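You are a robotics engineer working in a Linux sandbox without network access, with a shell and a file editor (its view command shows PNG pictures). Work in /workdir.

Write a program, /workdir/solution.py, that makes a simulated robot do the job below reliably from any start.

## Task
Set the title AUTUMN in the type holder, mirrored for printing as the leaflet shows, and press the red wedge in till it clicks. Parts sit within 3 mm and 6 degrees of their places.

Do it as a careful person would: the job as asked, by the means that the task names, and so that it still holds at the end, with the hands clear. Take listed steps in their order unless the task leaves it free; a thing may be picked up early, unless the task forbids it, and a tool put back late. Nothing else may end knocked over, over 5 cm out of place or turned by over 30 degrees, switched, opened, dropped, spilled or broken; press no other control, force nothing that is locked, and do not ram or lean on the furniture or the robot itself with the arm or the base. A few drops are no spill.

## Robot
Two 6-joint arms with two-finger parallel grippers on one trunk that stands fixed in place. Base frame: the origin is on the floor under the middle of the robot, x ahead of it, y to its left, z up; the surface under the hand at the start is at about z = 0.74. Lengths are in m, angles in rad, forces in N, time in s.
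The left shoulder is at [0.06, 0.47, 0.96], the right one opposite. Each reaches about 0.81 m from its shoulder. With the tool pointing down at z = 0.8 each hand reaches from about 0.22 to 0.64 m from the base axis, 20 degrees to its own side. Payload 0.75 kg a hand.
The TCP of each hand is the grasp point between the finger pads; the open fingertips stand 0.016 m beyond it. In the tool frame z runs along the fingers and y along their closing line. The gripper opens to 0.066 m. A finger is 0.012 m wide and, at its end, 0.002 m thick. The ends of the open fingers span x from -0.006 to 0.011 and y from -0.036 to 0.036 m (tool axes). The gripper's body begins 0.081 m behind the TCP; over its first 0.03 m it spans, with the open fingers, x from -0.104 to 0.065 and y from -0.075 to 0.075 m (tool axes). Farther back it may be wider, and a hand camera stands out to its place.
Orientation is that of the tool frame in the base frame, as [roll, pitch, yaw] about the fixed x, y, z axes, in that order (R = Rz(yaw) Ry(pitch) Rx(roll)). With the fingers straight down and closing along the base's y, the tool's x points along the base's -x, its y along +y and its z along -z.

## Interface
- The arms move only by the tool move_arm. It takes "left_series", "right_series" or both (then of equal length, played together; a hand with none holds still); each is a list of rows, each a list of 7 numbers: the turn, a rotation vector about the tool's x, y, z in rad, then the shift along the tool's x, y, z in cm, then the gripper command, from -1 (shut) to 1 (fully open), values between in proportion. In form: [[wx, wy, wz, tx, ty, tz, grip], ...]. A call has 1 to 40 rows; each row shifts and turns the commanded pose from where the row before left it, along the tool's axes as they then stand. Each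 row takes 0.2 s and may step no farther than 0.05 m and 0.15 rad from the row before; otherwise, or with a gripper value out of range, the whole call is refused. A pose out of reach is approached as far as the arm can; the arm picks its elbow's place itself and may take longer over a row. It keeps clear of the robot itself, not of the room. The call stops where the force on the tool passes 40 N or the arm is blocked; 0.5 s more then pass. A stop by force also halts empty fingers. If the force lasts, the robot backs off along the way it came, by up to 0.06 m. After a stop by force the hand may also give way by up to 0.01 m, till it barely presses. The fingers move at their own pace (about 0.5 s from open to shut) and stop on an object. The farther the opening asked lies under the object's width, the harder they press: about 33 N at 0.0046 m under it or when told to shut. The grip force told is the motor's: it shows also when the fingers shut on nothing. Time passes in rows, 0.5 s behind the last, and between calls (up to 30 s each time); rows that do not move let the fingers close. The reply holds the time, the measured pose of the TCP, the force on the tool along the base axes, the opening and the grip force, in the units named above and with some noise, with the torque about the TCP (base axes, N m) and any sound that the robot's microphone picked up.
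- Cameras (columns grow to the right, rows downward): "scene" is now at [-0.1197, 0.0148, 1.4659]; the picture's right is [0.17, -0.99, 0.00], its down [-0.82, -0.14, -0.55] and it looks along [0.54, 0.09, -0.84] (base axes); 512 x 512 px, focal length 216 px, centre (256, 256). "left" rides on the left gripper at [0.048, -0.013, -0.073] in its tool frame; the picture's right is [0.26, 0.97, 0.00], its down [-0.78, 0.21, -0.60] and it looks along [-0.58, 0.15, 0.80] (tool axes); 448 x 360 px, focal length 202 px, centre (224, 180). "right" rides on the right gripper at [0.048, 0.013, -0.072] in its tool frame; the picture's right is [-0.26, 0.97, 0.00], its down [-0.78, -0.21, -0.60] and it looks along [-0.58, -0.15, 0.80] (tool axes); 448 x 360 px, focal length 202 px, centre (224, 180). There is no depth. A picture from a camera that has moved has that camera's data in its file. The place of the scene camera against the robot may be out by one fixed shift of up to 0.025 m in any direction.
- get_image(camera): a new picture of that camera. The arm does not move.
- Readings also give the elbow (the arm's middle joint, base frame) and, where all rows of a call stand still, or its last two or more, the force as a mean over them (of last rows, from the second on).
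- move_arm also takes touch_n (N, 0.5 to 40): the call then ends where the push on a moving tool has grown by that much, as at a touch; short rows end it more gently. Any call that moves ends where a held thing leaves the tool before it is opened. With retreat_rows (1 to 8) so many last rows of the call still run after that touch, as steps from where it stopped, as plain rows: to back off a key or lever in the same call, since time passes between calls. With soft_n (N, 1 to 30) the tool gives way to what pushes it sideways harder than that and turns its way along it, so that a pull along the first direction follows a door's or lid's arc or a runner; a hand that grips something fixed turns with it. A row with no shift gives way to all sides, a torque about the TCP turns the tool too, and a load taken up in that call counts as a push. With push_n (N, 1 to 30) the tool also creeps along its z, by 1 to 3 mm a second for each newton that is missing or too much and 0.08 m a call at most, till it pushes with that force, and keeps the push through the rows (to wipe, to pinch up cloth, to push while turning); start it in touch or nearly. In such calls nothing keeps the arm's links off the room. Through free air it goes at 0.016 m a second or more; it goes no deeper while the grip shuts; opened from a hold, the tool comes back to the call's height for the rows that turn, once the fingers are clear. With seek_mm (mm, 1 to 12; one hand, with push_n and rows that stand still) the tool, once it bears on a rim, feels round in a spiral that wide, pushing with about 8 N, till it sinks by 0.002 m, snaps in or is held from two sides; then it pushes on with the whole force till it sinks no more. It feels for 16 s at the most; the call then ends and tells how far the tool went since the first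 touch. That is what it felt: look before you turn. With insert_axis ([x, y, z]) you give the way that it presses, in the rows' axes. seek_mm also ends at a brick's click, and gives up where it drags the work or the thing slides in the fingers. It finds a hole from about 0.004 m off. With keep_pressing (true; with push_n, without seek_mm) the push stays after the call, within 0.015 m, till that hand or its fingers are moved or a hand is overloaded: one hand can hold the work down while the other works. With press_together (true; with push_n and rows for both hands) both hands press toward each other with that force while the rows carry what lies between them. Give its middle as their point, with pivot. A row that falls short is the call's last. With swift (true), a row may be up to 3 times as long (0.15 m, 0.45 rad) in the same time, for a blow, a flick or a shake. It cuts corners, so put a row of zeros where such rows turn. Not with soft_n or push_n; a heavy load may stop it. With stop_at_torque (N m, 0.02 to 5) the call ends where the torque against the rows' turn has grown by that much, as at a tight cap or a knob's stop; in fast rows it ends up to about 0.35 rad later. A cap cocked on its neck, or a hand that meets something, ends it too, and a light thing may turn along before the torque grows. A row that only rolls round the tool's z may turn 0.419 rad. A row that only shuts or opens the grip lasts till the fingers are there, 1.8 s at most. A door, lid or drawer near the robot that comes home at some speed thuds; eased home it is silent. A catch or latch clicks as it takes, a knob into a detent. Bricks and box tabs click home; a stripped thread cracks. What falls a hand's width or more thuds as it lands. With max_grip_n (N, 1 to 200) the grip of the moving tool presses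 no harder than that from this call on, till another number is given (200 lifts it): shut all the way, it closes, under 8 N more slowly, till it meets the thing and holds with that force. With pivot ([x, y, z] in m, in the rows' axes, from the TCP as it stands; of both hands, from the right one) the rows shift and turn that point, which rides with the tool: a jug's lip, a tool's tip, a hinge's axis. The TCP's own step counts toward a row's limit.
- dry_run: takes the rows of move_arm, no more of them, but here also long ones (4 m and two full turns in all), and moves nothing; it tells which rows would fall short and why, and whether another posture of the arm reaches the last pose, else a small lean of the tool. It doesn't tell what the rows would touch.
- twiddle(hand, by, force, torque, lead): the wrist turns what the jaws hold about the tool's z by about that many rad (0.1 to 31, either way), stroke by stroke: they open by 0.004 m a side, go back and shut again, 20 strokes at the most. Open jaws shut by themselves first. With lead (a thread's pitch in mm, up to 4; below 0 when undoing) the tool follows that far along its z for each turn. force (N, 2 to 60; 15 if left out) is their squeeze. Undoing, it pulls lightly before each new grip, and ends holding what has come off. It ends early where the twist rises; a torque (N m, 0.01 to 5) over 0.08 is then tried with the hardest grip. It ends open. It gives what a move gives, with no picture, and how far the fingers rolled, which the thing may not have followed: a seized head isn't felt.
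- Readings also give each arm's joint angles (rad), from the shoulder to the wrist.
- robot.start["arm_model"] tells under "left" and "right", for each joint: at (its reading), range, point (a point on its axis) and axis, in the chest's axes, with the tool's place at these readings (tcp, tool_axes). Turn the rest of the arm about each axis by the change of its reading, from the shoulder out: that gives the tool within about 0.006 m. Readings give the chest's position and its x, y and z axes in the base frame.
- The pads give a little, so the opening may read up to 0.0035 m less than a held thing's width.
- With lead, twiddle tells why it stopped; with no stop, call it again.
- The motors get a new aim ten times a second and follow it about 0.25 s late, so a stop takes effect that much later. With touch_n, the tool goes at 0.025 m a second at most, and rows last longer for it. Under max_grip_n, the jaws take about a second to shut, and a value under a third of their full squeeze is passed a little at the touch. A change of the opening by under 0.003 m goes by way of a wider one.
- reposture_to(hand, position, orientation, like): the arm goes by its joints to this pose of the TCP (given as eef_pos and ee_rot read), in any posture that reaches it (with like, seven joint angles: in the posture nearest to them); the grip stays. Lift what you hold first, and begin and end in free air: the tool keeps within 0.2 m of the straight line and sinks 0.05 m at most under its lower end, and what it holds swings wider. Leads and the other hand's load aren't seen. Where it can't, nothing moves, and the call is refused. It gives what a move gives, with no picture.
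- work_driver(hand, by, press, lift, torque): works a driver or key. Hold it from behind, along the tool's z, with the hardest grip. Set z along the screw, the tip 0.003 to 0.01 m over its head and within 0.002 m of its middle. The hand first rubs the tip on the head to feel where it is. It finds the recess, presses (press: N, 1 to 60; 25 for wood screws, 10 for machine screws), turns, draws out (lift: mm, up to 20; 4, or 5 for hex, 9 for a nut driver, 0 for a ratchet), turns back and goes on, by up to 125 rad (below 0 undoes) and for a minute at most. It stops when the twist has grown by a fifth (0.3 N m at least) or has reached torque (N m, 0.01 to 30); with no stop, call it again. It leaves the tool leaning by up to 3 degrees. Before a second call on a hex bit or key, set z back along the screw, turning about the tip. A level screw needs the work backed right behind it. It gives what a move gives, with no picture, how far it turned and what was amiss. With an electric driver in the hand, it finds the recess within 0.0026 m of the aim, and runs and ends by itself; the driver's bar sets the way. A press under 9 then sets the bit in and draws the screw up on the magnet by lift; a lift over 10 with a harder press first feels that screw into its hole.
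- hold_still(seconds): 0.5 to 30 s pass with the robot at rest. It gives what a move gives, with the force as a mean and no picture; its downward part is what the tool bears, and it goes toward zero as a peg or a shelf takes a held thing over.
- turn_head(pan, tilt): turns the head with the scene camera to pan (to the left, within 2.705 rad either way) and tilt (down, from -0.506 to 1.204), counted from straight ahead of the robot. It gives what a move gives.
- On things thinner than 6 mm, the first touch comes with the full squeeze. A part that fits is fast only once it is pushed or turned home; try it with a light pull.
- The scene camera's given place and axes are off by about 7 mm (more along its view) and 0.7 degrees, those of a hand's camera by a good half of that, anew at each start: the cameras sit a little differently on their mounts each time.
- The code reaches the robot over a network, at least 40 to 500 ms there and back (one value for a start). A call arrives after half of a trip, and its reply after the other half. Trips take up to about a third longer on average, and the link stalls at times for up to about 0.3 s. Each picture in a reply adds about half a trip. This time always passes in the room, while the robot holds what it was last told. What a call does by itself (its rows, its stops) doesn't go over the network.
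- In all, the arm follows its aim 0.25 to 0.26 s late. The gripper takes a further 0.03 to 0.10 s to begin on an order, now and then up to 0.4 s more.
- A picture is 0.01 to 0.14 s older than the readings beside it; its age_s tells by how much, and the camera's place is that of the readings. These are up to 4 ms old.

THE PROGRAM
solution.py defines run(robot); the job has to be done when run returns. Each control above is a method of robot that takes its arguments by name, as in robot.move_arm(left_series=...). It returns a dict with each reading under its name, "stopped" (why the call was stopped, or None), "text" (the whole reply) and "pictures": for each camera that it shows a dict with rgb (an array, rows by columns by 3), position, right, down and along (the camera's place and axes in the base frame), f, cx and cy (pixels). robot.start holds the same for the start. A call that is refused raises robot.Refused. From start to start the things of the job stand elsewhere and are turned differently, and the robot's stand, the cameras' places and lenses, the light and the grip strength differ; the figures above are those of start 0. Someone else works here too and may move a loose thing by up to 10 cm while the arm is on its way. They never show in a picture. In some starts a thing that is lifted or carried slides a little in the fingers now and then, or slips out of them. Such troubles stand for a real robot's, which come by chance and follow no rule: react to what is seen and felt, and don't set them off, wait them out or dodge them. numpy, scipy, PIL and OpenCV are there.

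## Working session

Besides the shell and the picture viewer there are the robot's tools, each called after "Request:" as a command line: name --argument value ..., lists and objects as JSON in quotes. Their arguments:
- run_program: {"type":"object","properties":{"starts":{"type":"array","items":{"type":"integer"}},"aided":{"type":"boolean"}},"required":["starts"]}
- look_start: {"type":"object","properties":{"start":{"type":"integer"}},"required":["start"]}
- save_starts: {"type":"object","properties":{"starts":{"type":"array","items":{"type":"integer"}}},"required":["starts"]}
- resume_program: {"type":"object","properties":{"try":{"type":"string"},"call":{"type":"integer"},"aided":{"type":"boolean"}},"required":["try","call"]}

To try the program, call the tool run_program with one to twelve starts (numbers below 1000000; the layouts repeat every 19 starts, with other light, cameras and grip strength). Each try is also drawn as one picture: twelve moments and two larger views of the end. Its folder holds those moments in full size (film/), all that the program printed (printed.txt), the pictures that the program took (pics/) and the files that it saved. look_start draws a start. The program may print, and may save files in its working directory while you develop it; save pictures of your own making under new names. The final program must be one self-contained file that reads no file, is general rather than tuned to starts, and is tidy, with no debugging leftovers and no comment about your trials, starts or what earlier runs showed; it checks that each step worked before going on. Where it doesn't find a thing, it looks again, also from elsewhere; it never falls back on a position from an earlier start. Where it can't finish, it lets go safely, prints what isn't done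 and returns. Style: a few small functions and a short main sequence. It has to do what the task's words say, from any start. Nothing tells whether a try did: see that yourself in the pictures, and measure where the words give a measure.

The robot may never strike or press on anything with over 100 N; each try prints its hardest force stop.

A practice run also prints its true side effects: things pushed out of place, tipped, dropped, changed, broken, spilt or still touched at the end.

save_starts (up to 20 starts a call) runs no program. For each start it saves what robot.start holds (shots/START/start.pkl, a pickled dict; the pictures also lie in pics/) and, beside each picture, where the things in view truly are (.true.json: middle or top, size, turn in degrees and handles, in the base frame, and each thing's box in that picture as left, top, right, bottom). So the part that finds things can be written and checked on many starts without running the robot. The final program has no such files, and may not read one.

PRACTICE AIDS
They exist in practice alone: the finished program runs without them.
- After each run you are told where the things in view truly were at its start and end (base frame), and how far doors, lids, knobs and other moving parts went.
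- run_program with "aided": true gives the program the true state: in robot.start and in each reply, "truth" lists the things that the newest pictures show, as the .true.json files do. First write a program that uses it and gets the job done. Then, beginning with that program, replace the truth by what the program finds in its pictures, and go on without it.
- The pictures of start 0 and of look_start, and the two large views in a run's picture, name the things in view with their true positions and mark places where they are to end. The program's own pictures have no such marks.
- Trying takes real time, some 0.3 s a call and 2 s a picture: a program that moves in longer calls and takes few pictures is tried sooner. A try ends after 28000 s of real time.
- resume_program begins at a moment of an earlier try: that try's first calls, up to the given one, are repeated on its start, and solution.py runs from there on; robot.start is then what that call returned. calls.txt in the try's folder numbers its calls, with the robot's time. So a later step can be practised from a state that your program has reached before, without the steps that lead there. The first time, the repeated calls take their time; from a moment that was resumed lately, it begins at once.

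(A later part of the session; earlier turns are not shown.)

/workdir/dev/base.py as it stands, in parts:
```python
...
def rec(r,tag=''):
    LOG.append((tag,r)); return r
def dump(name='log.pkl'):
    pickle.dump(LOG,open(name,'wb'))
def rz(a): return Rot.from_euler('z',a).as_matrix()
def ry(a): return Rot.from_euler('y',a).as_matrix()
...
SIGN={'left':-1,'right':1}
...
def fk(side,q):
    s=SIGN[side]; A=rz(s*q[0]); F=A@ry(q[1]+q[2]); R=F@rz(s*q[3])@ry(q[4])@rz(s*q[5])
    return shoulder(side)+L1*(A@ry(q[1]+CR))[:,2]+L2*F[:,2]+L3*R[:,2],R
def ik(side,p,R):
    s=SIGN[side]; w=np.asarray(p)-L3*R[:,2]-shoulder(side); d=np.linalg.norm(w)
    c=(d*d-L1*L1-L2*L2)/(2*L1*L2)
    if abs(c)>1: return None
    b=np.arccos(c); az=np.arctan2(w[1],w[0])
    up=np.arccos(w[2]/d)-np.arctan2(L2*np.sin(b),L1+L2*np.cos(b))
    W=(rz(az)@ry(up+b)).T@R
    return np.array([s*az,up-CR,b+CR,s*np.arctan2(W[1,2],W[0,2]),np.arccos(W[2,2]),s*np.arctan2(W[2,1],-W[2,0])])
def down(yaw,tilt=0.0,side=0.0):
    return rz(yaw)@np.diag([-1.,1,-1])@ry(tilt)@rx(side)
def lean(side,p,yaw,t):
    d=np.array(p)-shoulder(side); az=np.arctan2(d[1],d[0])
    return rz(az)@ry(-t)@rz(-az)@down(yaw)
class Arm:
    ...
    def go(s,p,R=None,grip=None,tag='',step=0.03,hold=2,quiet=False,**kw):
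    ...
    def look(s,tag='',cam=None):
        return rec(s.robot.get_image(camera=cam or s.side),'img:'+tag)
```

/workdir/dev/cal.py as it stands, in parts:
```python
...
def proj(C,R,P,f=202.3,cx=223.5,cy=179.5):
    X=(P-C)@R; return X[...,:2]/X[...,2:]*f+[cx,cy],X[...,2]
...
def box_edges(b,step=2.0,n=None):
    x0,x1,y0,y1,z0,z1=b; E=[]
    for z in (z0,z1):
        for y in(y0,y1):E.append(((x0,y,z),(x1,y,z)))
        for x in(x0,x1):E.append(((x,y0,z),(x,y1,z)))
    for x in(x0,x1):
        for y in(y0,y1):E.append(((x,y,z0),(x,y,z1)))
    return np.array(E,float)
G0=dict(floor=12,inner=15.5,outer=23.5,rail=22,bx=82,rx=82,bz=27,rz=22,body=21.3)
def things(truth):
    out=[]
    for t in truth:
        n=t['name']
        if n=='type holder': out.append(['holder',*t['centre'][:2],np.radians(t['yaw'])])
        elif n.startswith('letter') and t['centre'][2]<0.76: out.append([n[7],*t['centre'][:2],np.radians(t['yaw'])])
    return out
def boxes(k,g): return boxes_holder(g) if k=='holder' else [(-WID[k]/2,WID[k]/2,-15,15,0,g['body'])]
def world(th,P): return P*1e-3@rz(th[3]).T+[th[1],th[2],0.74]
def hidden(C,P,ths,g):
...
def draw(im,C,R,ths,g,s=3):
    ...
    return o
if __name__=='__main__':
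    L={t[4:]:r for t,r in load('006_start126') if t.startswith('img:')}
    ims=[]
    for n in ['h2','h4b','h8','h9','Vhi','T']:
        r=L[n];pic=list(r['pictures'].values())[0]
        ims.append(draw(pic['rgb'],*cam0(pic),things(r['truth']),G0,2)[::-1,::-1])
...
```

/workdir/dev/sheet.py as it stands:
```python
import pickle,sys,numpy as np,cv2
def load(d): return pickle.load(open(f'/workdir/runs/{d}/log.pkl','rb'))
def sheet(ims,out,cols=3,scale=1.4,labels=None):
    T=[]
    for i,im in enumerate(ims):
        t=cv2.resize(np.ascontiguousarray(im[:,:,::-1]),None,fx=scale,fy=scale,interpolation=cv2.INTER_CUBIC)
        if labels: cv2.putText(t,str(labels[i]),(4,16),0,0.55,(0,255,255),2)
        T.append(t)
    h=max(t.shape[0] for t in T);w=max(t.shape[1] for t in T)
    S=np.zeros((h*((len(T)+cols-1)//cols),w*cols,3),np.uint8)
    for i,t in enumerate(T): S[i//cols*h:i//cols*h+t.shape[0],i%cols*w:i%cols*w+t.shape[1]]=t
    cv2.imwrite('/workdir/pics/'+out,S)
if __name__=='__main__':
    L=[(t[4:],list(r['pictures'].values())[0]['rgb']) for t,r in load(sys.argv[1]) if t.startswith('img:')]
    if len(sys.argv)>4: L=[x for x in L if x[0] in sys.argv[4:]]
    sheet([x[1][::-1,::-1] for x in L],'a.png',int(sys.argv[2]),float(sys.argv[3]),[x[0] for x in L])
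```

View /workdir/pics/a.png

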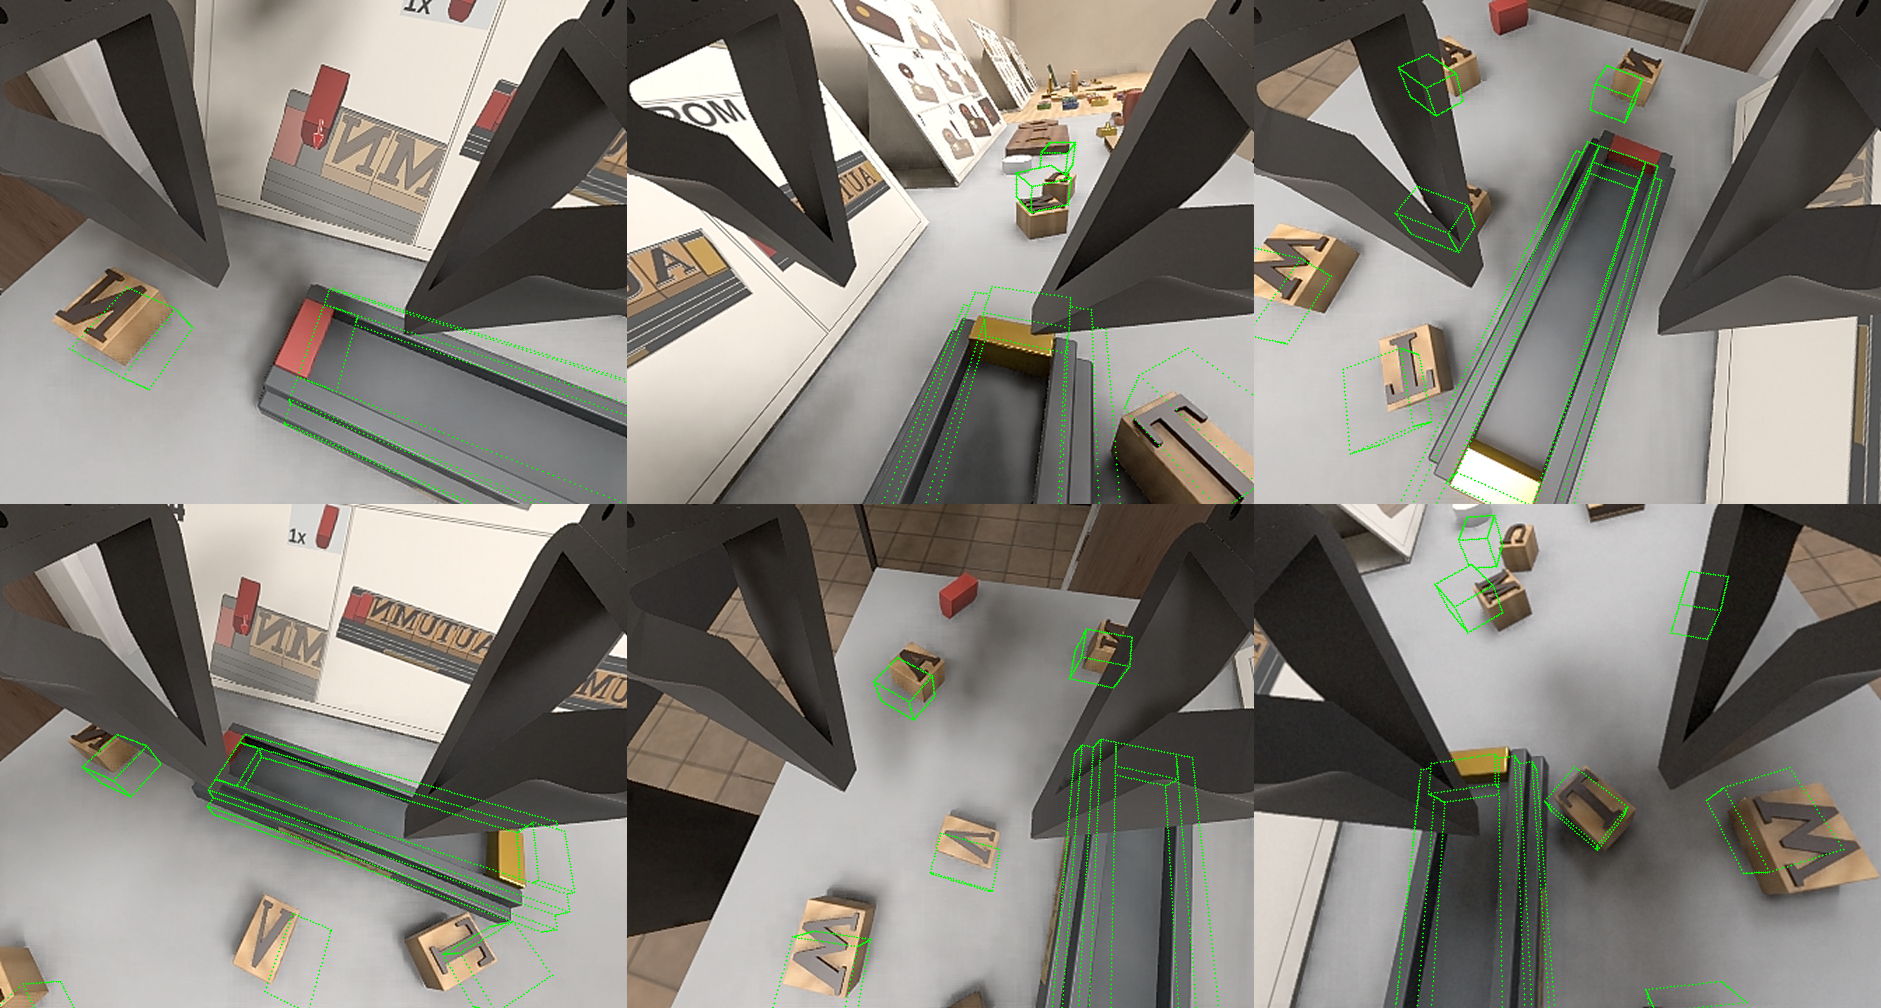

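```bash
cd /workdir; cat >> dev/sheet.py <<'EOF'
def shots(d):
    out=[];last=None
    for t,r in load(d):
        if 'left_eef_pos' in r: last=r
        if t.startswith('img:'):
            (side,pic),=r['pictures'].items(); out.append(dict(tag=t[4:],side=side,pic=pic,read=last,truth=r.get('truth')))
    return out
EOF
rm pics/a.png; python3 - <<'EOF'
import sys,glob; sys.path.insert(0,'dev')
from cal import *
ims=[]
for side in ['left','right']:
    S=[pickle.load(open(f,'rb')) for f in sorted(glob.glob('shots/*/start.pkl'))]
    A=np.array([s['pictures'][side]['rgb'].max(2)<45 for s in S]).mean(0)
    ims.append(np.repeat((255*(1-A))[...,None],3,2).astype(np.uint8))
S=shots('006_start126')
L=[s['pic']['rgb'] for s in S if s['side']=='left' and s['read']['left_grip_width']>0.06]
ims.append((255*(np.median(L,0)/255)**0.5).astype(np.uint8))
L=[s['pic']['rgb'] for s in S if s['side']=='left' and s['read']['left_grip_width']<0.06]
ims.append((255*(np.median(L,0)/255)**0.5).astype(np.uint8))
sheet(ims,'a.png',2,2)
EOF
```

```text
(no output)
```

View /workdir/pics/a.png

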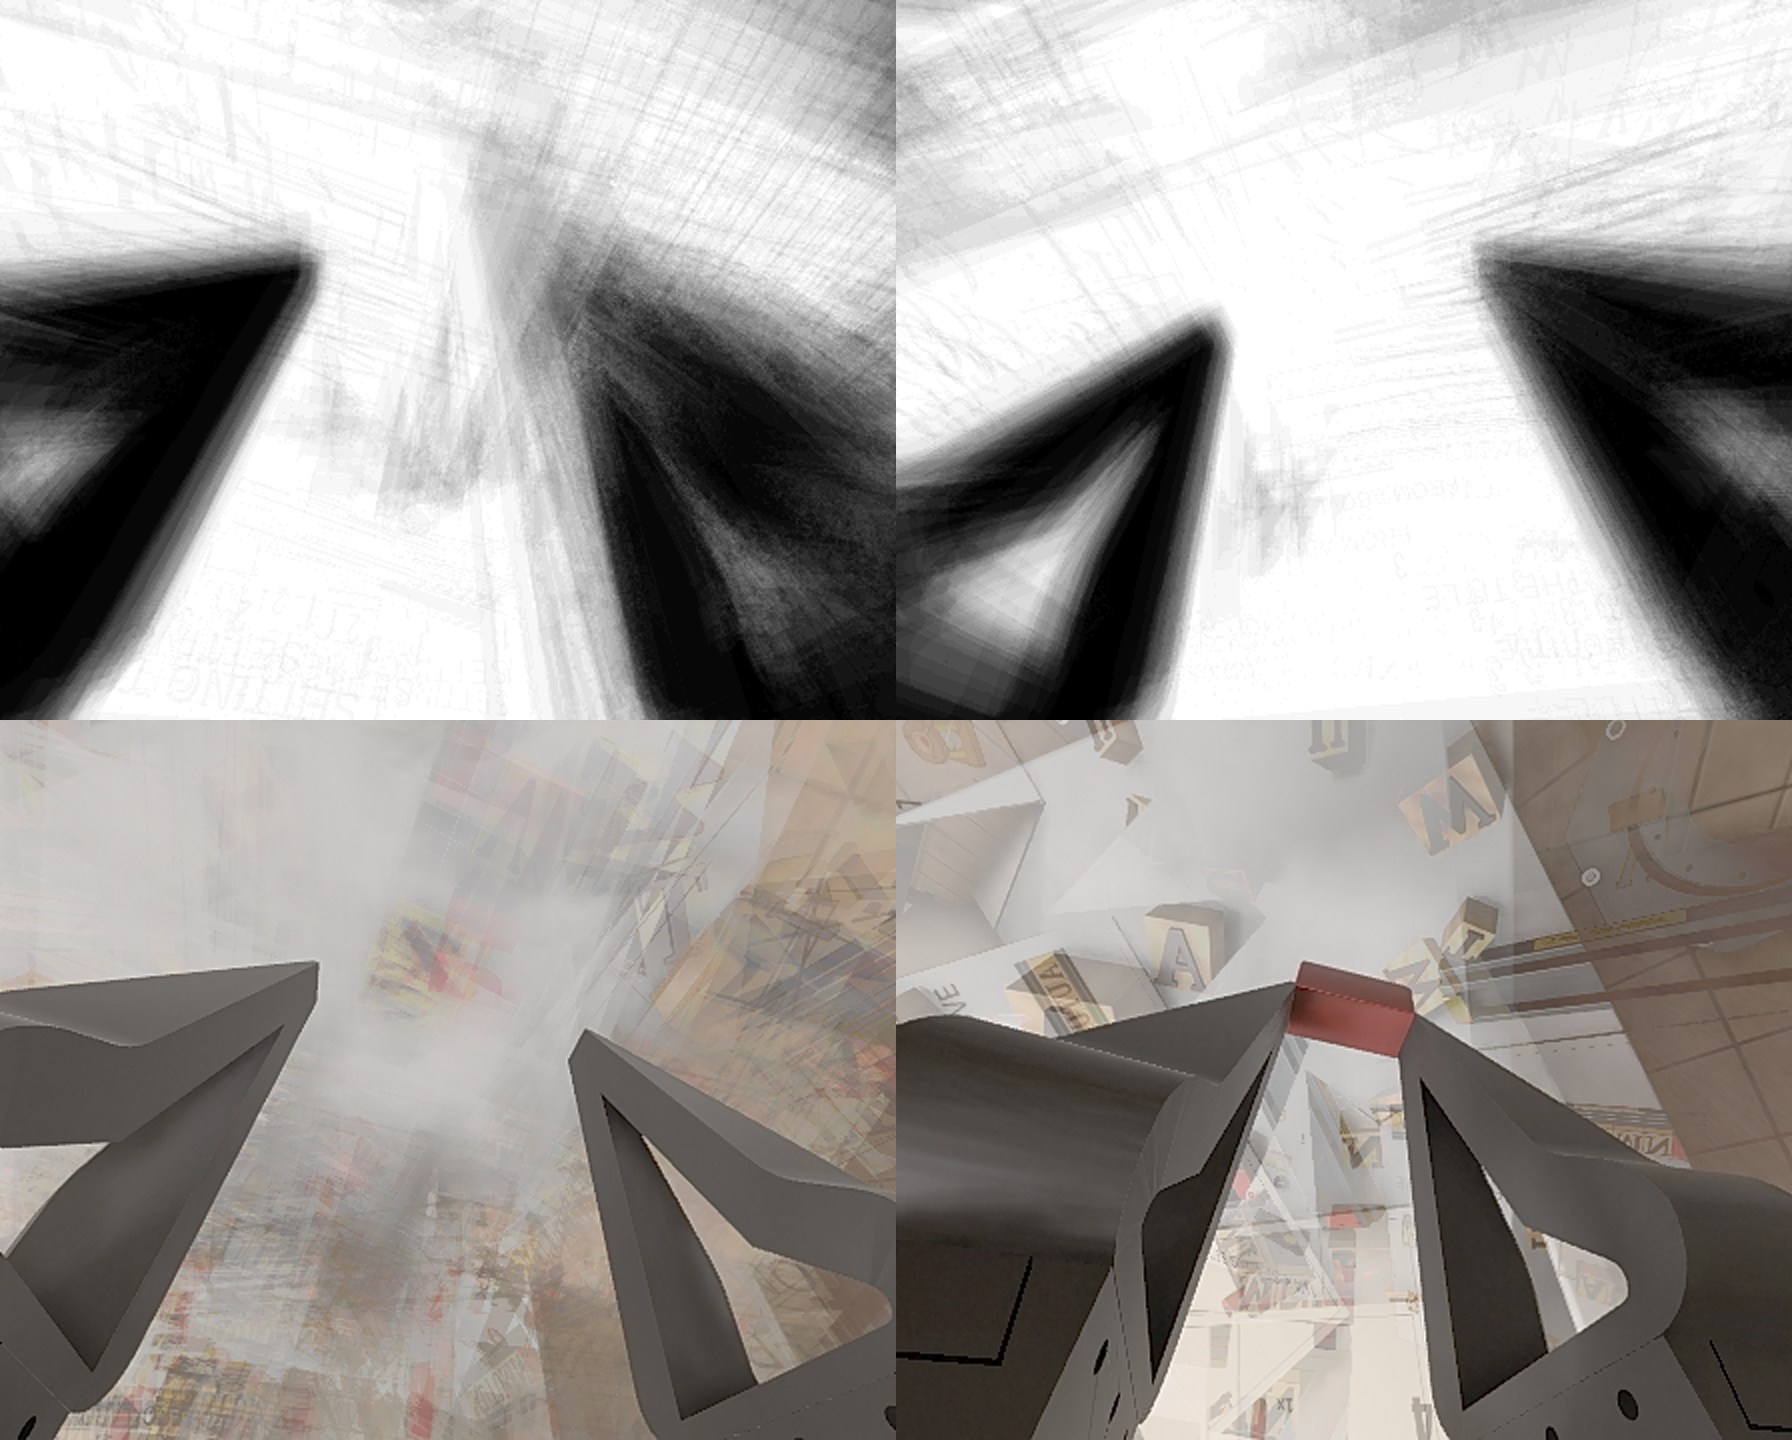

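```bash
cd /workdir; cat > dev/cal2.py <<'EOF'
from cal import *
from scipy.optimize import minimize
MOUNT={'left':(np.array([0.0483,-0.013,-0.0724]),np.array([[0.2558,0.9667,0],[-0.776,0.2053,-0.5965],[-0.5767,0.1526,0.8026]]).T),
       'right':(np.array([0.0483,0.013,-0.0724]),np.array([[-0.2558,0.9667,0],[-0.776,-0.2053,-0.5965],[-0.5767,-0.1526,0.8026]]).T)}
for k,(c,R) in MOUNT.items():
    u,_,v=np.linalg.svd(R); MOUNT[k]=(c,u@v)
def rv(v): return Rot.from_rotvec(v).as_matrix()
def qof(s):
    r=s['read'];side=s['side']
    return ik(side,np.array(r[side+'_eef_pos']),Rot.from_euler('xyz',r[side+'_ee_rot']).as_matrix())
def camq(side,q):
    p,R=fk(side,q); c,Rc=MOUNT[side]; return p+R@c,R@Rc
FM=np.zeros((360,448),np.uint8)
cv2.fillPoly(FM,[np.array([[0,125],[166,112],[167,143],[50,360],[0,360]]),np.array([[448,200],[292,146],[276,168],[312,360],[448,360]])],1)
FMASK={'left':FM>0,'right':FM[:,::-1]>0}
def chans(rgb):
    im=rgb.astype(np.float32); s=im.sum(2); g=(im.max(2)-im.min(2)<0.18*im.max(2))&(s>200)&(s<700)
    w=np.median(im[g]/s[g,None],0)*3 if g.sum()>500 else np.ones(3)
    im=im/w
    return np.stack([im.mean(2),im[...,0]-im[...,2]],2).astype(np.float32),im
def coarse(S):
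    side=S[0]['side']; D=[]
    for s in S:
        f,im=chans(s['pic']['rgb']); m=((f[...,1]>0.3*im[...,0])&(f[...,1]>25)).astype(np.uint8)
        n,lab,st,cen=cv2.connectedComponentsWithStats(cv2.morphologyEx(m,cv2.MORPH_CLOSE,np.ones((5,5))))
        cen=cen[1:][(st[1:,4]>120)&(st[1:,4]<8000)]
        P=[]
        for th in things(s['truth']):
            P+= [world(th,np.array([0,0,12.]))] if th[0]!='holder' else [world(th,np.array([x,0,22.])) for x in(-89,89)]
        if len(cen): D.append((qof(s),np.array(P),cen))
    def res(x):
        out=[]
        for q,P,cen in D:
            uv,z=proj(*camq(side,q+x),P); uv0,z0=proj(*camq(side,q),P)
            ok=(z0>0.03)&(z0<0.3)&(uv0[:,0]>30)&(uv0[:,0]<418)&(uv0[:,1]>30)&(uv0[:,1]<330)
            ok[ok]&=~FMASK[side][uv0[ok,1].astype(int),uv0[ok,0].astype(int)]
            d=uv[ok,None]-cen[None]; j=np.linalg.norm(d,axis=2).argmin(1)
            out.append(d[np.arange(len(j)),j].ravel())
        return np.concatenate(out+[x/0.01])
    x=least_squares(res,np.zeros(6),loss='cauchy',f_scale=15).x
    return least_squares(res,x,loss='cauchy',f_scale=4).x
def pieces(th,g,C,ths,cnt=None):
    E=np.concatenate([box_edges(b) for b in boxes(th[0],g)]); E0=np.concatenate([box_edges(b) for b in boxes(th[0],G0)])
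    A=[];B=[]
    for e,e0 in zip(E,E0):
        n=max(1,int(np.linalg.norm(e0[1]-e0[0])/5)); t=np.linspace(0.04,0.96,n+1)[:,None]; p=e[0]+(e[1]-e[0])*t
        A.append(p[:-1]);B.append(p[1:])
    return np.concatenate(A),np.concatenate(B)
def search(f,a,b,r):
    t=b-a; n=np.stack([t[:,1],-t[:,0]],1)/np.linalg.norm(t,axis=1)[:,None]
    o=np.arange(-r-1,r+1.01,0.5); u=np.linspace(0.1,0.9,5)
    xy=a[:,None,None]+t[:,None,None]*u[None,None,:,None]+n[:,None,None]*o[None,:,None,None]
    pr=cv2.remap(f,xy[...,0].reshape(len(a),-1).astype(np.float32),xy[...,1].reshape(len(a),-1).astype(np.float32),cv2.INTER_CUBIC,borderMode=cv2.BORDER_REPLICATE).reshape(len(a),len(o),5,-1).mean(2)
    gr=np.linalg.norm(pr[:,2:]-pr[:,:-2],axis=2); o=o[1:-1]
    pk=(gr[:,1:-1]>=gr[:,:-2])&(gr[:,1:-1]>gr[:,2:])
    sc=np.minimum(gr[:,1:-1],25)*pk*np.exp(-0.5*(o[1:-1]/(0.6*r))**2); j=sc.argmax(1)+1; i=np.arange(len(a))
    y0,y1,y2=gr[i,j-1],gr[i,j],gr[i,j+1]; d=o[j]+0.25*(y0-y2)/np.minimum(y0-2*y1+y2,-1e-6)
    return n,d,np.where(sc.max(1)>2,np.minimum(y1/15,1),0)
def match(s,ths,g,r):
    C,R=s['cam']; M=[]
    for i,th in enumerate(ths):
        if i not in s['ids']: continue
        A,B=pieces(th,g,C,ths); Pa,Pb=world(th,A),world(th,B); a,za=proj(C,R,Pa); b,zb=proj(C,R,Pb); m=(a+b)/2
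        ok=(za>0.03)&(zb>0.03)&(za<0.3)&(m[:,0]>4)&(m[:,0]<443)&(m[:,1]>4)&(m[:,1]<355)&(np.linalg.norm(a-b,axis=1)>1.5)
        ok[ok]&=~FMASK[s['side']][m[ok,1].astype(int),m[ok,0].astype(int)]
        vis=[ths[k] for k in s['ids']]
        ok&=~hidden(C,Pa,vis,g)&~hidden(C,Pb,vis,g)
        if th[0]=='holder': ok&=~((A[:,2]==0)&(B[:,2]==0))
        if ok.sum()<3: continue
        n,d,w=search(s['f'],a[ok],b[ok],r); idx=np.where(ok)[0]
        M.append((i,idx,n,((m[ok]*n).sum(1)+d),w))
    return M
def resid(C,R,M,ths,mid):
    out=[]
    for i,idx,n,c,w in M:
        uv,_=proj(C,R,world(ths[i],mid[i][idx])); out.append(((uv*n).sum(1)-c)*w)
    return np.concatenate(out) if out else np.zeros(0)
def mids(ths,g): return [sum(pieces(th,g,None,None))/2 for th in ths]
def track(s,ths,g,radii):
    C0,R0=s['cam0']; mid=mids(ths,g)
    for r in radii:
        M=match(s,ths,g,r); C,R=s['cam']
        f=lambda x:np.concatenate([resid(C+x[:3],rv(x[3:])@R,M,ths,mid),(C+x[:3]-C0)/0.01,Rot.from_matrix(rv(x[3:])@R@R0.T).as_rotvec()/0.05])
        x=least_squares(f,np.zeros(6),loss='cauchy',f_scale=max(0.4,r/5),x_scale=[.001]*3+[.01]*3,max_nfev=10).x
        s['cam']=(C+x[:3],rv(x[3:])@R); s['M']=M
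    e=resid(*s['cam'],M,ths,mid); s['n']=len(e); s['e']=np.median(np.abs(e)) if len(e) else 9
def prepare(run,skip=()):
    S=[s for s in shots(run) if s['side']!='scene' and s['read'][s['side']+'_grip_width']>0.06 and s['tag'] not in skip]
    ths=[]
    for s in S:
        s['ids']=[]
        for th in things(s['truth']):
            if th not in ths: ths.append(th)
            s['ids'].append(ths.index(th))
    for side in SIGN:
        T=[s for s in S if s['side']==side]
        if len(T)<3: S=[s for s in S if s['side']!=side]; continue
        x=coarse(T); print(side,'offsets deg',np.degrees(x))
        for s in T:
            s['q']=qof(s); s['cam']=s['cam0']=camq(side,s['q']+x); s['f']=chans(s['pic']['rgb'])[0]
    return S,ths
if __name__=='__main__':
    S,ths=prepare('006_start126',['see','see2'])
    for s in S:
        track(s,ths,G0,[10,8,6,6,4,3,2,2]); print(s['tag'],s['n'],round(s['e'],2),np.round((s['cam'][0]-s['cam0'][0])*1e3,1),np.round(np.degrees(Rot.from_matrix(s['cam'][1]@s['cam0'][1].T).as_rotvec()),1))
    pickle.dump((S,ths),open('/workdir/dev/c126.pkl','wb'))
    sheet([draw(s['pic']['rgb'],*s['cam'],[ths[i] for i in s['ids']],G0,2)[::-1,::-1] for s in S if s['tag'] in ['h2','h4b','h8','h9','Vhi','T']],'a.png',3,0.7)
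EOF
cd dev; time python3 cal2.py
```

```text
left offsets deg [ 0.141  -0.5344  0.1523  2.2016 -1.361   1.4458]
right offsets deg [ 0.9514  0.166  -0.2192 -3.7567 -0.1562 -3.4798]
h1 294 0.28 [-0.6 12.   1.5] [-3.2  0.3 -0.3]
h2 217 0.29 [ 1.7  1.8 -2.6] [-0.5  1.3  0.5]
h3 241 0.21 [ 1.   1.3 -2.4] [-0.7  1.2  0.5]
h4 237 0.36 [-5.2  5.3 -4.6] [-2.  -1.4  0.2]
h4b 184 0.3 [-5.1  4.6 -4.9] [-2.1 -1.3  0.4]
h5 365 0.3 [-3.2  6.9 -6.1] [-2.1 -0.8  0.2]
h6 106 0.26 [-3.4  3.7 -2.1] [-0.2 -1.1  0.5]
h7 241 0.32 [-2.9  6.8  0.5] [-1.9 -1.3  0.5]
h8 479 0.32 [-2.9  5.9  1. ] [-1.8 -0.9  0.4]
h9 328 0.36 [-4.7  3.1 -2.9] [-1.7 -1.3  0. ]
Ahi 44 0.07 [2.6 2.  3.1] [-0.6  0.6  1. ]
A 29 0.07 [1.2 3.8 2.4] [-1.   0.2  0.6]
Nhi 83 0.08 [-3.2  5.6  1.2] [-1.9 -1.5  1.1]
N 61 0.11 [-6.2  7.2  2.2] [-2.7 -2.7  1. ]
Vhi 251 0.29 [-0.1  3.5  0.7] [-1.3 -0.5  0.7]
V 216 0.33 [-1.4  3.6 -0. ] [-1.2 -0.7  0.7]
Whi 161 0.32 [2.2 2.6 2.6] [-2.   0.9  0.6]
W 146 0.35 [1.7 2.8 2.1] [-1.9  1.1  0.6]
w 231 0.35 [-5.2  0.7 -0.3] [-0.9 -1.4  0.7]
w0 202 0.35 [-4.3 -4.1  1.5] [ 1.7 -1.   0.3]
w1 21 0.05 [-2.   2.8  2.5] [-1.2 -0.4 -0.1]
lpark 95 0.32 [  0.8 -36.3  49.5] [7.7 1.4 0.7]
Uhi 26 0.1 [ 2.  -0.4  0.1] [0.3 1.1 1.2]
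U 31 0.08 [ 4.9  0.2 -0.7] [0.2 2.7 1.2]
Mhi 94 0.17 [-1.8  1.9 -0.9] [-0.2 -0.1  0.4]
M 72 0.12 [-0.3  2.1 -1.3] [-0.2  0.4  0.3]
T0hi 119 0.39 [-1.3  1.7 -2.1] [-0.7  0.   0.3]
T0 120 0.36 [-1.2  1.7 -2.7] [-0.9 -0.1  0.3]
T 296 0.37 [ 1.2  2.6 -3.2] [-1.1  0.7  0.2]
T2 243 0.12 [-7.9 -1.5 -7.4] [ 1.9 -4.2  0.7]
rpark 42 0.09 [-0.2  2.   2.5] [-0.5  0.5  0.7]
w2 207 0.36 [-1.2 -5.5  5.8] [0.4 0.7 1.5]
w3 207 0.38 [ 6.6 -3.  21.7] [1.2 5.6 0.6]
real	0m7.496s
user	0m7.392s
sys	0m0.232s
```

```bash
cd /workdir/dev; cat > cal3.py <<'EOF'
from cal2 import *
import cal, copy
from scipy.sparse import lil_matrix
def bundle(S,ths,g,r,free):
    T0=copy.deepcopy(ths); keys=free; nt=len(ths)
    for s in S: s['M']=match(s,ths,g,r)
    def unpack(x):
        g2=dict(g); 
        for k,v in zip(keys,x): g2[k]=g[k]+v
        t=[[th[0],*(np.array(th[1:])+x[len(keys)+3*i:][:3]*[1e-3,1e-3,1e-2])] for i,th in enumerate(ths)]
        o=len(keys)+3*nt
        cams=[(s['cam'][0]+x[o+6*i:][:3]*1e-3,rv(x[o+6*i+3:][:3]*1e-2)@s['cam'][1]) for i,s in enumerate(S)]
        return g2,t,cams
    def parts(x):
        g2,t,cams=unpack(x); mid=mids(t,g2)
        return [np.concatenate([resid(*c,s['M'],t,mid),(c[0]-s['cam0'][0])/0.02,Rot.from_matrix(c[1]@s['cam0'][1].T).as_rotvec()/0.1]) for c,s in zip(cams,S)]+[((np.array([a[1:] for a in t])-TRUE)/[0.0003,0.0003,0.005]*0.3).ravel()]
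    n=len(keys)+3*nt+6*len(S); P=parts(np.zeros(n)); sp=lil_matrix((sum(map(len,P)),n),dtype=int); sp[:,:len(keys)+3*nt]=1; o=0
    for i,p in enumerate(P[:-1]): sp[o:o+len(p),len(keys)+3*nt+6*i:len(keys)+3*nt+6*i+6]=1; o+=len(p)
    from scipy.optimize._numdiff import approx_derivative
    x=np.zeros(n); F=lambda x:np.concatenate(parts(x)); J=approx_derivative(F,x,method='2-point',abs_step=1e-4,sparsity=sp).toarray(); e0=F(x)
    for it in range(15):
        e=e0+J@x; w=1/(1+(e/max(0.4,r/5))**2); w[-3*nt:]=1; x=-np.linalg.solve(J.T@(J*w[:,None])+1e-3*np.eye(n),J.T@(w*e0))
    g2,t,cams=unpack(x)
    for c,s in zip(cams,S): s['cam']=c
    return g2,t,np.median(np.abs(F(x)))
if __name__=='__main__':
    S,ths=pickle.load(open('c126.pkl','rb')); TRUE=np.array([t[1:] for t in ths])
    S=[s for s in S if s['tag'] not in('lpark','w3','w2','T2','h1')]
    g=dict(G0)
    for r in [4,4,4,3,3,3,2,2,2]:
        g,ths,e=bundle(S,ths,g,r,list(G0)); print(r,round(e,3),{k:round(float(v),2) for k,v in g.items()})
    pickle.dump((S,ths,g),open('c126b.pkl','wb'))
    D={s['tag']:s for s in S}
    C=[('h2',160,190),('h4b',215,215),('h7',160,175),('h8',110,250),('T',130,150),('h9',300,220)]
    sheet([draw(D[n]['pic']['rgb'],*D[n]['cam'],[ths[i] for i in D[n]['ids']],g,5)[::-1,::-1][5*y:5*y+550,5*x:5*x+650] for n,x,y in C],'a.png',3,1,[str(c) for c in C])
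EOF
time python3 cal3.py
```

```text
4 0.574 {'floor': 13.19, 'inner': 15.91, 'outer': 23.48, 'rail': 22.43, 'bx': 83.69, 'rx': 83.52, 'bz': 27.11, 'rz': 22.12, 'body': 20.53}
4 0.24 {'floor': 13.31, 'inner': 16.04, 'outer': 23.42, 'rail': 22.43, 'bx': 84.05, 'rx': 83.74, 'bz': 26.58, 'rz': 22.16, 'body': 20.43}
4 0.195 {'floor': 13.29, 'inner': 16.06, 'outer': 23.4, 'rail': 22.42, 'bx': 84.04, 'rx': 83.75, 'bz': 26.5, 'rz': 22.14, 'body': 20.42}
3 0.189 {'floor': 13.22, 'inner': 16.05, 'outer': 23.38, 'rail': 22.35, 'bx': 84.07, 'rx': 83.73, 'bz': 26.45, 'rz': 22.11, 'body': 20.38}
3 0.173 {'floor': 13.24, 'inner': 16.05, 'outer': 23.39, 'rail': 22.37, 'bx': 84.07, 'rx': 83.73, 'bz': 26.43, 'rz': 22.18, 'body': 20.36}
3 0.179 {'floor': 13.22, 'inner': 16.05, 'outer': 23.38, 'rail': 22.35, 'bx': 84.08, 'rx': 83.73, 'bz': 26.43, 'rz': 22.11, 'body': 20.35}
2 0.174 {'floor': 13.15, 'inner': 16.04, 'outer': 23.35, 'rail': 22.32, 'bx': 84.09, 'rx': 83.7, 'bz': 26.31, 'rz': 22.11, 'body': 20.32}
2 0.159 {'floor': 13.11, 'inner': 16.04, 'outer': 23.33, 'rail': 22.28, 'bx': 84.11, 'rx': 83.7, 'bz': 26.24, 'rz': 21.97, 'body': 20.31}
2 0.159 {'floor': 13.1, 'inner': 16.04, 'outer': 23.33, 'rail': 22.29, 'bx': 84.08, 'rx': 83.73, 'bz': 26.18, 'rz': 22.04, 'body': 20.31}
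real	0m6.656s
user	0m8.268s
sys	0m0.228s
```

View /workdir/pics/a.png

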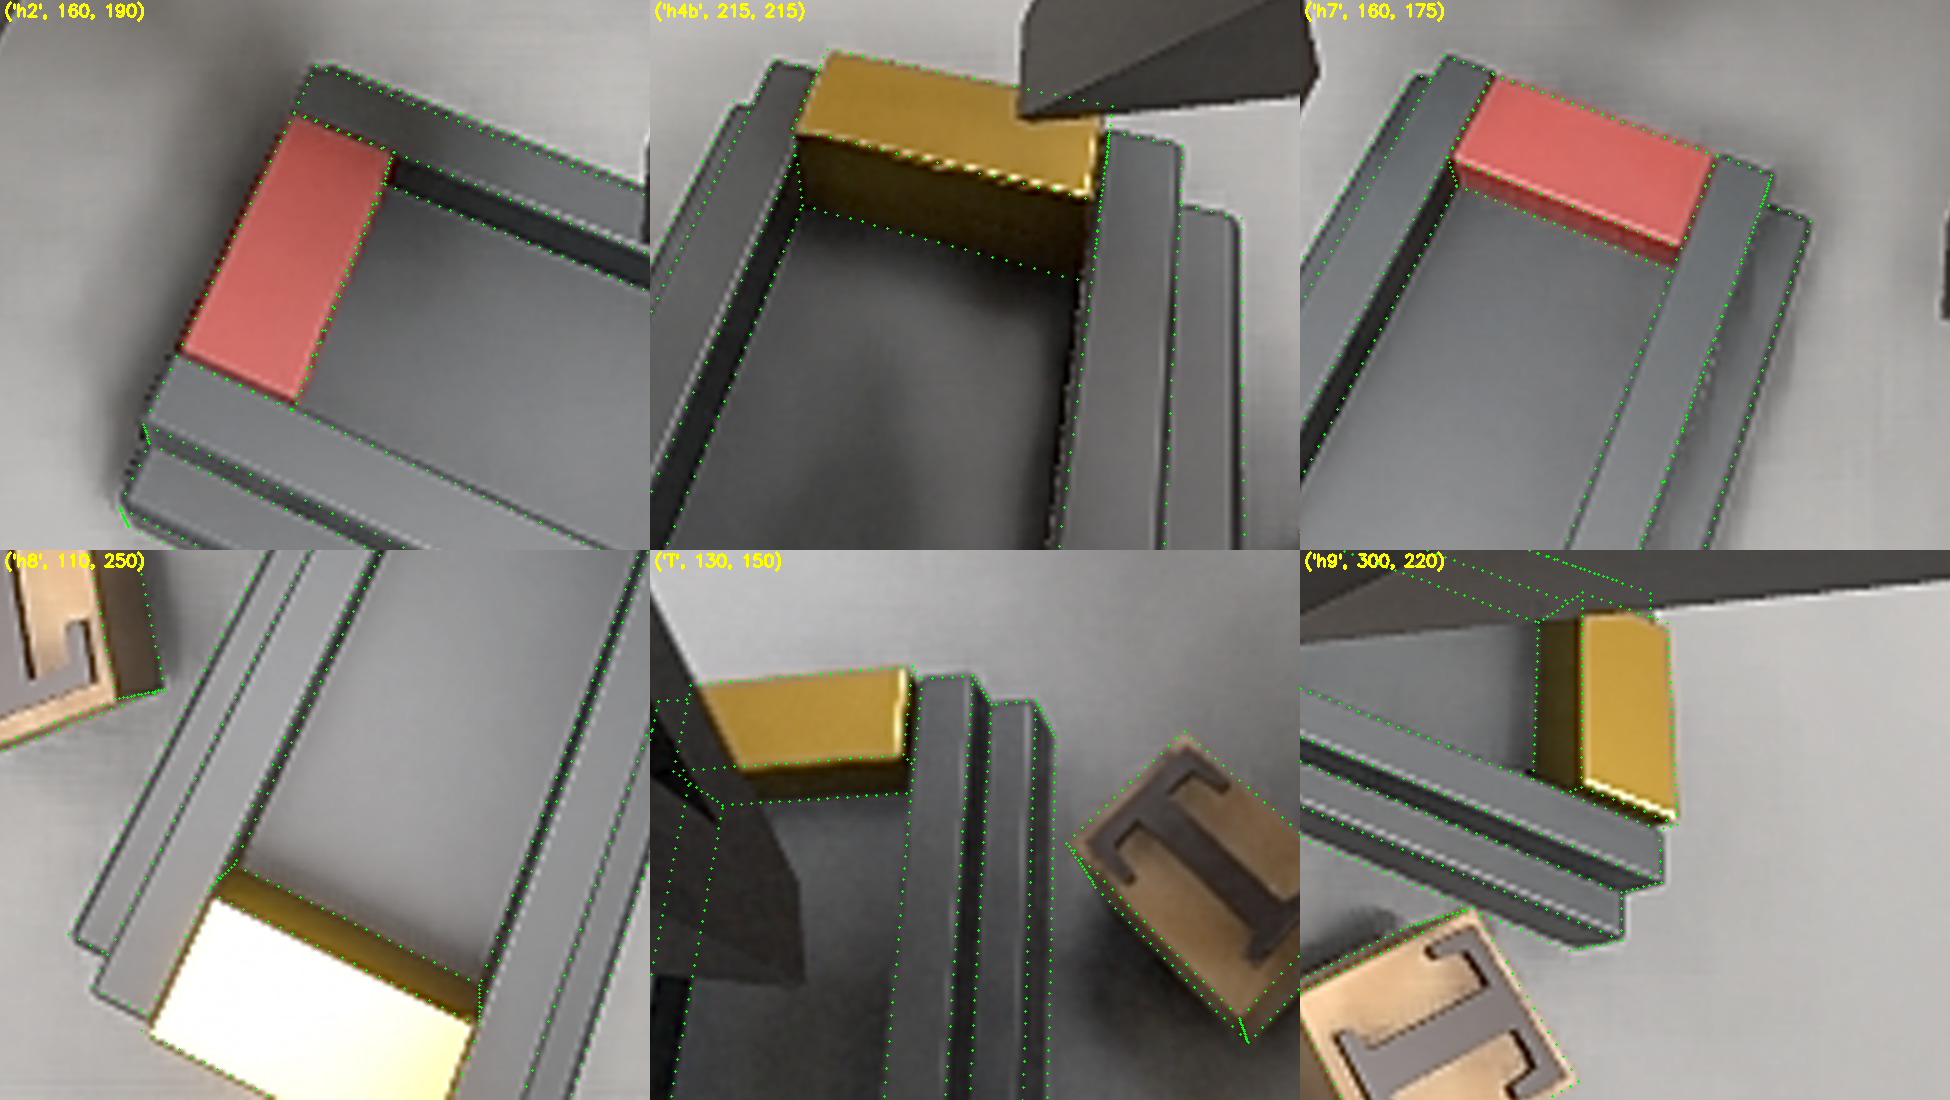

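```bash
cd /workdir/dev; cat > cal4.py <<'EOF'
from cal2 import *
S,ths,g=pickle.load(open('c126b.pkl','rb'))
for side in SIGN:
    T=[s for s in S if s['side']==side and s['n']>60]
    def pred(x,s):
        q=s['q']; p,R=fk(side,q+x[:6]); c,Rc=MOUNT[side]
        R=R@rv(x[9:12]); return p+R@(c+x[6:9])+x[12:15],R@Rc
    def res(x,s):
        C,R=pred(x,s); return np.r_[(s['cam'][0]-C)*1e3+np.cross(Rot.from_matrix(s['cam'][1]@R.T).as_rotvec(),s['cam'][1][:,2]*0.1)*1e3,np.degrees(Rot.from_matrix(s['cam'][1]@R.T).as_rotvec())]
    for sig in ([0.05]*6+[0.003]*3+[0.007]*3+[1e-5]*3,[0.05]*6+[0.003]*3+[0.07]*3+[0.005]*3):
        x=least_squares(lambda x:np.concatenate([res(x,s)/[1,1,1,.4,.4,.4] for s in T]+[x/sig]),np.zeros(15),loss='soft_l1').x
        print(side,'dq',np.degrees(x[:6]).round(2),'mount',(x[6:9]*1e3).round(1),np.degrees(x[9:12]).round(2),(x[12:]*1e3).round(1), np.sqrt(np.mean([res(x,s)**2 for s in T],0)).round(2))
    for s in T: print('  %-5s'%s['tag'],res(x,s).round(1),s['q'].round(2))
# letters
out=[]
for k in 'autmnwv':
    acc=[];
    for s in S:
        for i in s['ids']:
            th=ths[i]
            if th[0]!=k: continue
            C,R=s['cam']; c=world(th,np.array([0,0,22.])); d=C-c; uv,z=proj(C,R,c)
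            if np.linalg.norm(d)>0.19 or d[2]/np.linalg.norm(d)<0.85 or not(30<uv[0]<418 and 30<uv[1]<330) or FMASK[s['side']][int(uv[1]),int(uv[0])]: continue
            X,Y=np.meshgrid(np.arange(-200,200)/10+.05,-np.arange(-170,170)/10-.05)
            uv,_=proj(C,R,world(th,np.stack([X,Y,X*0+22.5],-1)))
            acc.append((-d[2]/np.linalg.norm(d)**2,s['tag'],cv2.remap(s['pic']['rgb'],uv[...,0].astype(np.float32),uv[...,1].astype(np.float32),cv2.INTER_CUBIC)))
    acc.sort(key=lambda a:a[0]); out+=acc[:2]; print(k,len(acc))
sheet([o[2] for o in out],'a.png',5,0.95,[o[1] for o in out])
EOF
python3 cal4.py
```

```text
left dq [-0.   -0.89  2.56  2.86 -5.06  1.02] mount [ 1.9  0.6 -6.4] [-0.24 -0.11 -0.02] [-0.  0. -0.] [1.62 2.42 0.95 0.72 0.53 0.48]
left dq [-0.46  0.15 -0.42  2.85 -3.26  0.26] mount [ 0.8 -0.3  0.8] [-0.27 -0.21 -0.51] [-10.9   5.2   2.3] [0.51 0.73 1.11 0.65 0.52 0.5 ]
  h2    [ 0.4  0.5 -0.5 -0.1 -0.3 -0. ] [ 0.62  0.75  1.3  -0.    1.09  0.62]
  h3    [-0.   0.1 -0.4 -0.  -0.8  0.2] [ 0.77  0.88  1.07 -0.    1.01  0.76]
  h4    [-0.3 -0.3 -0.  -0.1  0.1 -0.1] [ 0.79  0.93  0.96 -0.01  1.05 -0.77]
  h4b   [-0.3 -0.1 -0.3 -0.   0.1 -0. ] [ 0.84  0.95  0.96 -0.    0.89 -0.73]
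  h5    [ 0.1  0.3 -0.4 -0.2  0.1 -0.1] [ 0.64  0.75  1.32 -0.    1.1  -0.93]
  h6    [ 0.1  0.4 -0.3  0.8  0.1 -0.3] [0.55 0.67 1.49 0.   1.   2.11]
  h7    [ 0.3  1.   0.5 -0.2 -0.3  0.1] [ 0.64  0.77  1.26 -0.    1.11  2.2 ]
  h8    [ 0.1  0.6 -0.1 -0.  -0.2  0.1] [ 0.8   0.79  1.19 -0.    0.96  2.36]
  h9    [ 0.3 -1.   0.4  0.1 -0.2 -0. ] [ 0.79  0.73  1.2  -0.    1.23  0.79]
  Nhi   [ 0.1 -1.2 -0.9 -0.9  0.6  0.1] [0.41 0.43 1.8  0.26 0.86 1.74]
  N     [-0.7 -1.3 -0.3 -1.6  0.2  0.5] [0.41 0.5  1.8  0.28 0.79 1.71]
  Vhi   [ 0.3  0.3  0.4  0.1 -0.2 -0. ] [0.79 0.5  1.68 0.2  0.84 2.16]
  V     [-0.4  0.3 -0.3  0.1 -0.2 -0. ] [0.79 0.56 1.68 0.21 0.77 2.14]
  Whi   [ 0.2 -0.5  1.  -0.2  0.1 -0. ] [0.97 0.56 1.6  0.16 0.84 2.38]
  W     [-0.3 -0.3  0.4 -0.2  0.3 -0. ] [0.97 0.59 1.62 0.17 0.77 2.36]
  w     [-1.4 -0.2 -0.   0.  -0.4  0.1] [0.61 0.17 2.11 0.   0.86 0.03]
  w0    [ 1.1  1.6  4.2  1.7  1.7 -2. ] [0.61 0.32 2.16 0.   0.65 0.03]
right dq [ 0.99  0.39 -0.52 -3.93  0.52 -3.54] mount [1.6 0.6 1.3] [-0.02 -0.15 -0.04] [ 0.  0. -0.] [0.42 0.13 0.09 0.07 0.24 0.02]
right dq [ 0.87  0.16 -0.22 -3.57  0.36 -1.23] mount [0.5 0.2 1.2] [-0.11 -0.45 -2.67] [ 0.6  1.7 -0.7] [0.3  0.13 0.1  0.06 0.23 0.05]
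  Mhi   [-0.3  0.   0.2 -0.  -0.1  0.1] [0.59 0.53 1.61 0.23 0.9  1.96]
  M     [ 0.2  0.1 -0.1 -0.1  0.1  0.1] [0.59 0.59 1.62 0.24 0.84 1.94]
  T0hi  [-0.3  0.1 -0.   0.1 -0.2 -0. ] [0.89 0.73 1.23 0.   1.17 2.38]
  T0    [ 0.  -0.2 -0.   0.  -0.1 -0. ] [0.89 0.79 1.23 0.   1.12 2.38]
  T     [ 0.4  0.  -0.  -0.1  0.4  0.1] [0.95 0.85 1.13 0.   0.92 2.45]
a 3
u 3
t 5
m 2
n 2
w 4
v 3
```

View /workdir/pics/a.png

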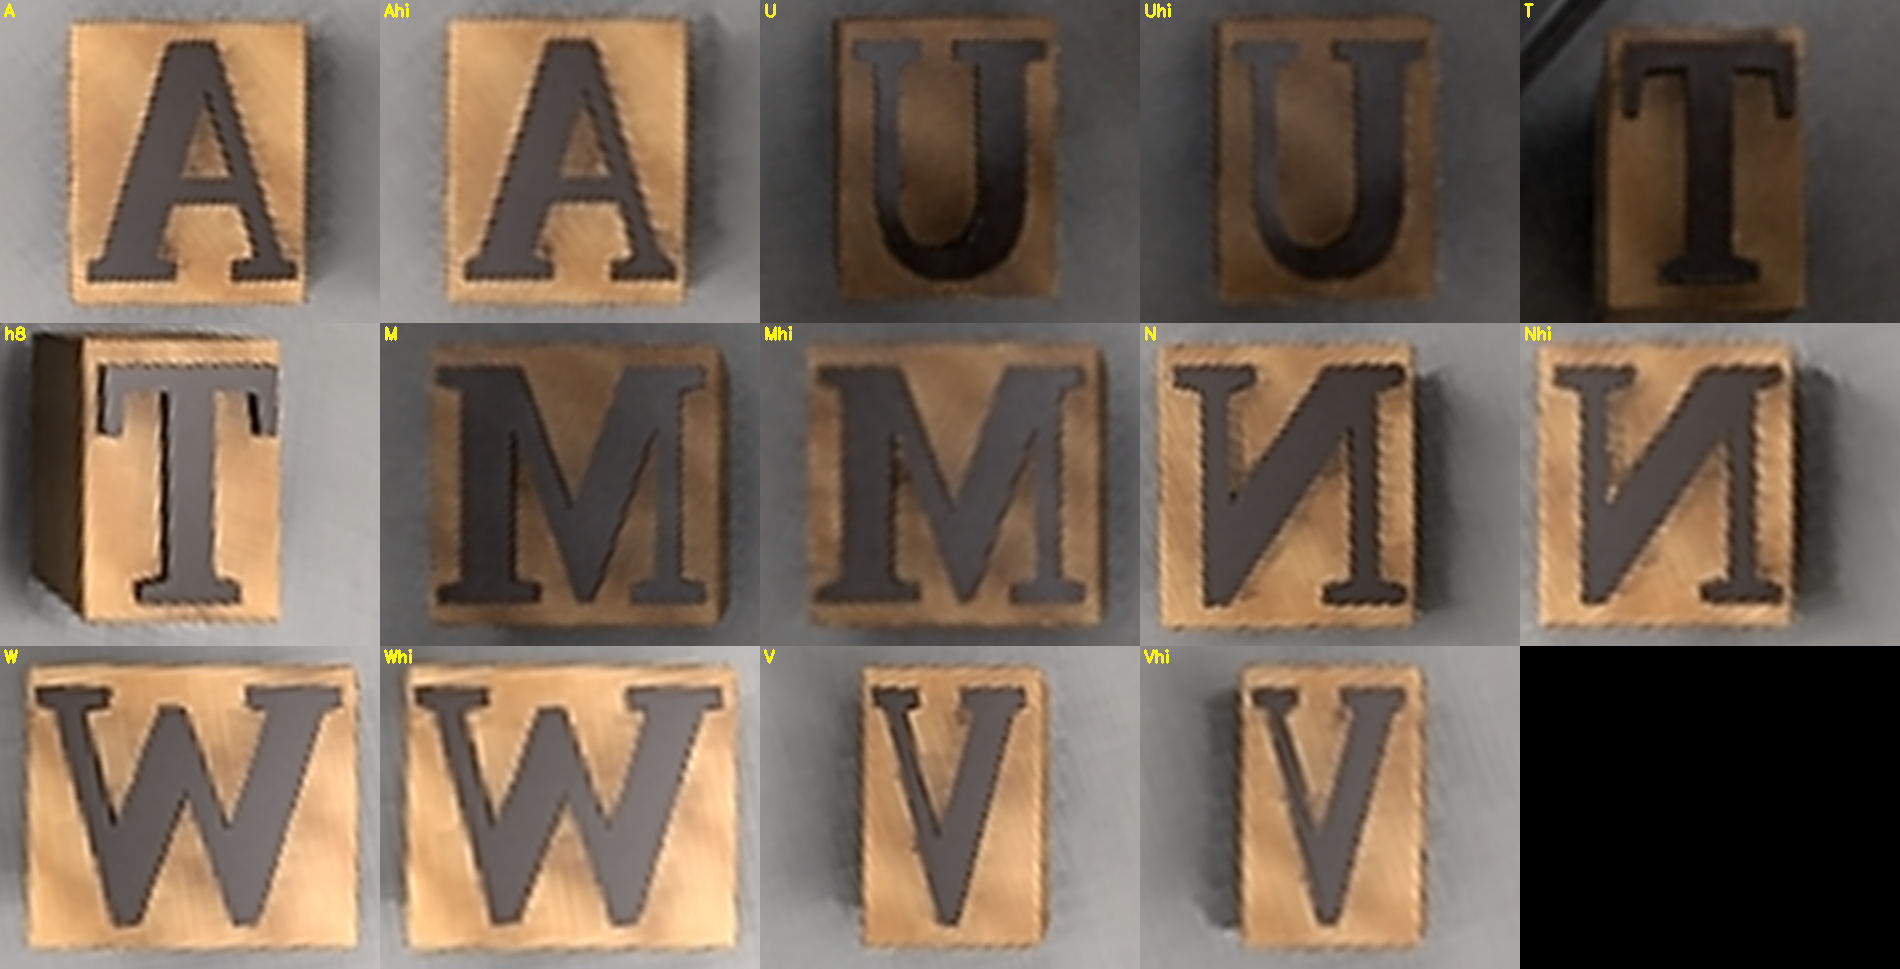

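```bash
cd /workdir; cat > dev/e4.py <<'EOF'
def run(robot):
    L,R=Arm(robot,'left'),Arm(robot,'right')
    rec(robot.start,'start')
    p=np.array([0.36,-0.16,0.90]); R.go(p,lean('right',p,1.3,0.9),tag='see')
    L.go([0.36,0.12,0.84],down(0),tag='show'); R.look('see'); rec(robot.get_image(camera='scene'),'img:scene')
    L.go([0.36,0.12,0.84],down(np.pi/2),tag='show'); rec(robot.get_image(camera='scene'),'img:scene2')
    R.go([0.3,-0.3,1.0],down(0),tag='park')
    p=np.array([0.47,0.06,0.82]); Rm=down(np.pi/2)@ry(0.5)
    L.go(p,Rm,tag='base',hold=4)
    for ax in range(3):
        for d in [1,2,3,4,6,8,10,9,8,7,6,4,2,0,-2,-4,-6,-5,-4,-2,0]:
            L.go(p+np.eye(3)[ax]*d*1e-3,Rm,tag=f'ax{ax} {d}',hold=1,quiet=True)
    for d in [1,2,3,4,6,5,4,3,2,1,0,-1,-2,0]:
        L.go(p,Rm@rz(np.radians(d)),tag=f'roll {d}',hold=1,quiet=True)
    for i in range(3):
        r=robot.hold_still(seconds=2); r['cmd']=('left',L.p,L.R); rec(r,'still')
    dump()
EOF
cat dev/base.py dev/e4.py > solution.py
```

```text
(no output)
```

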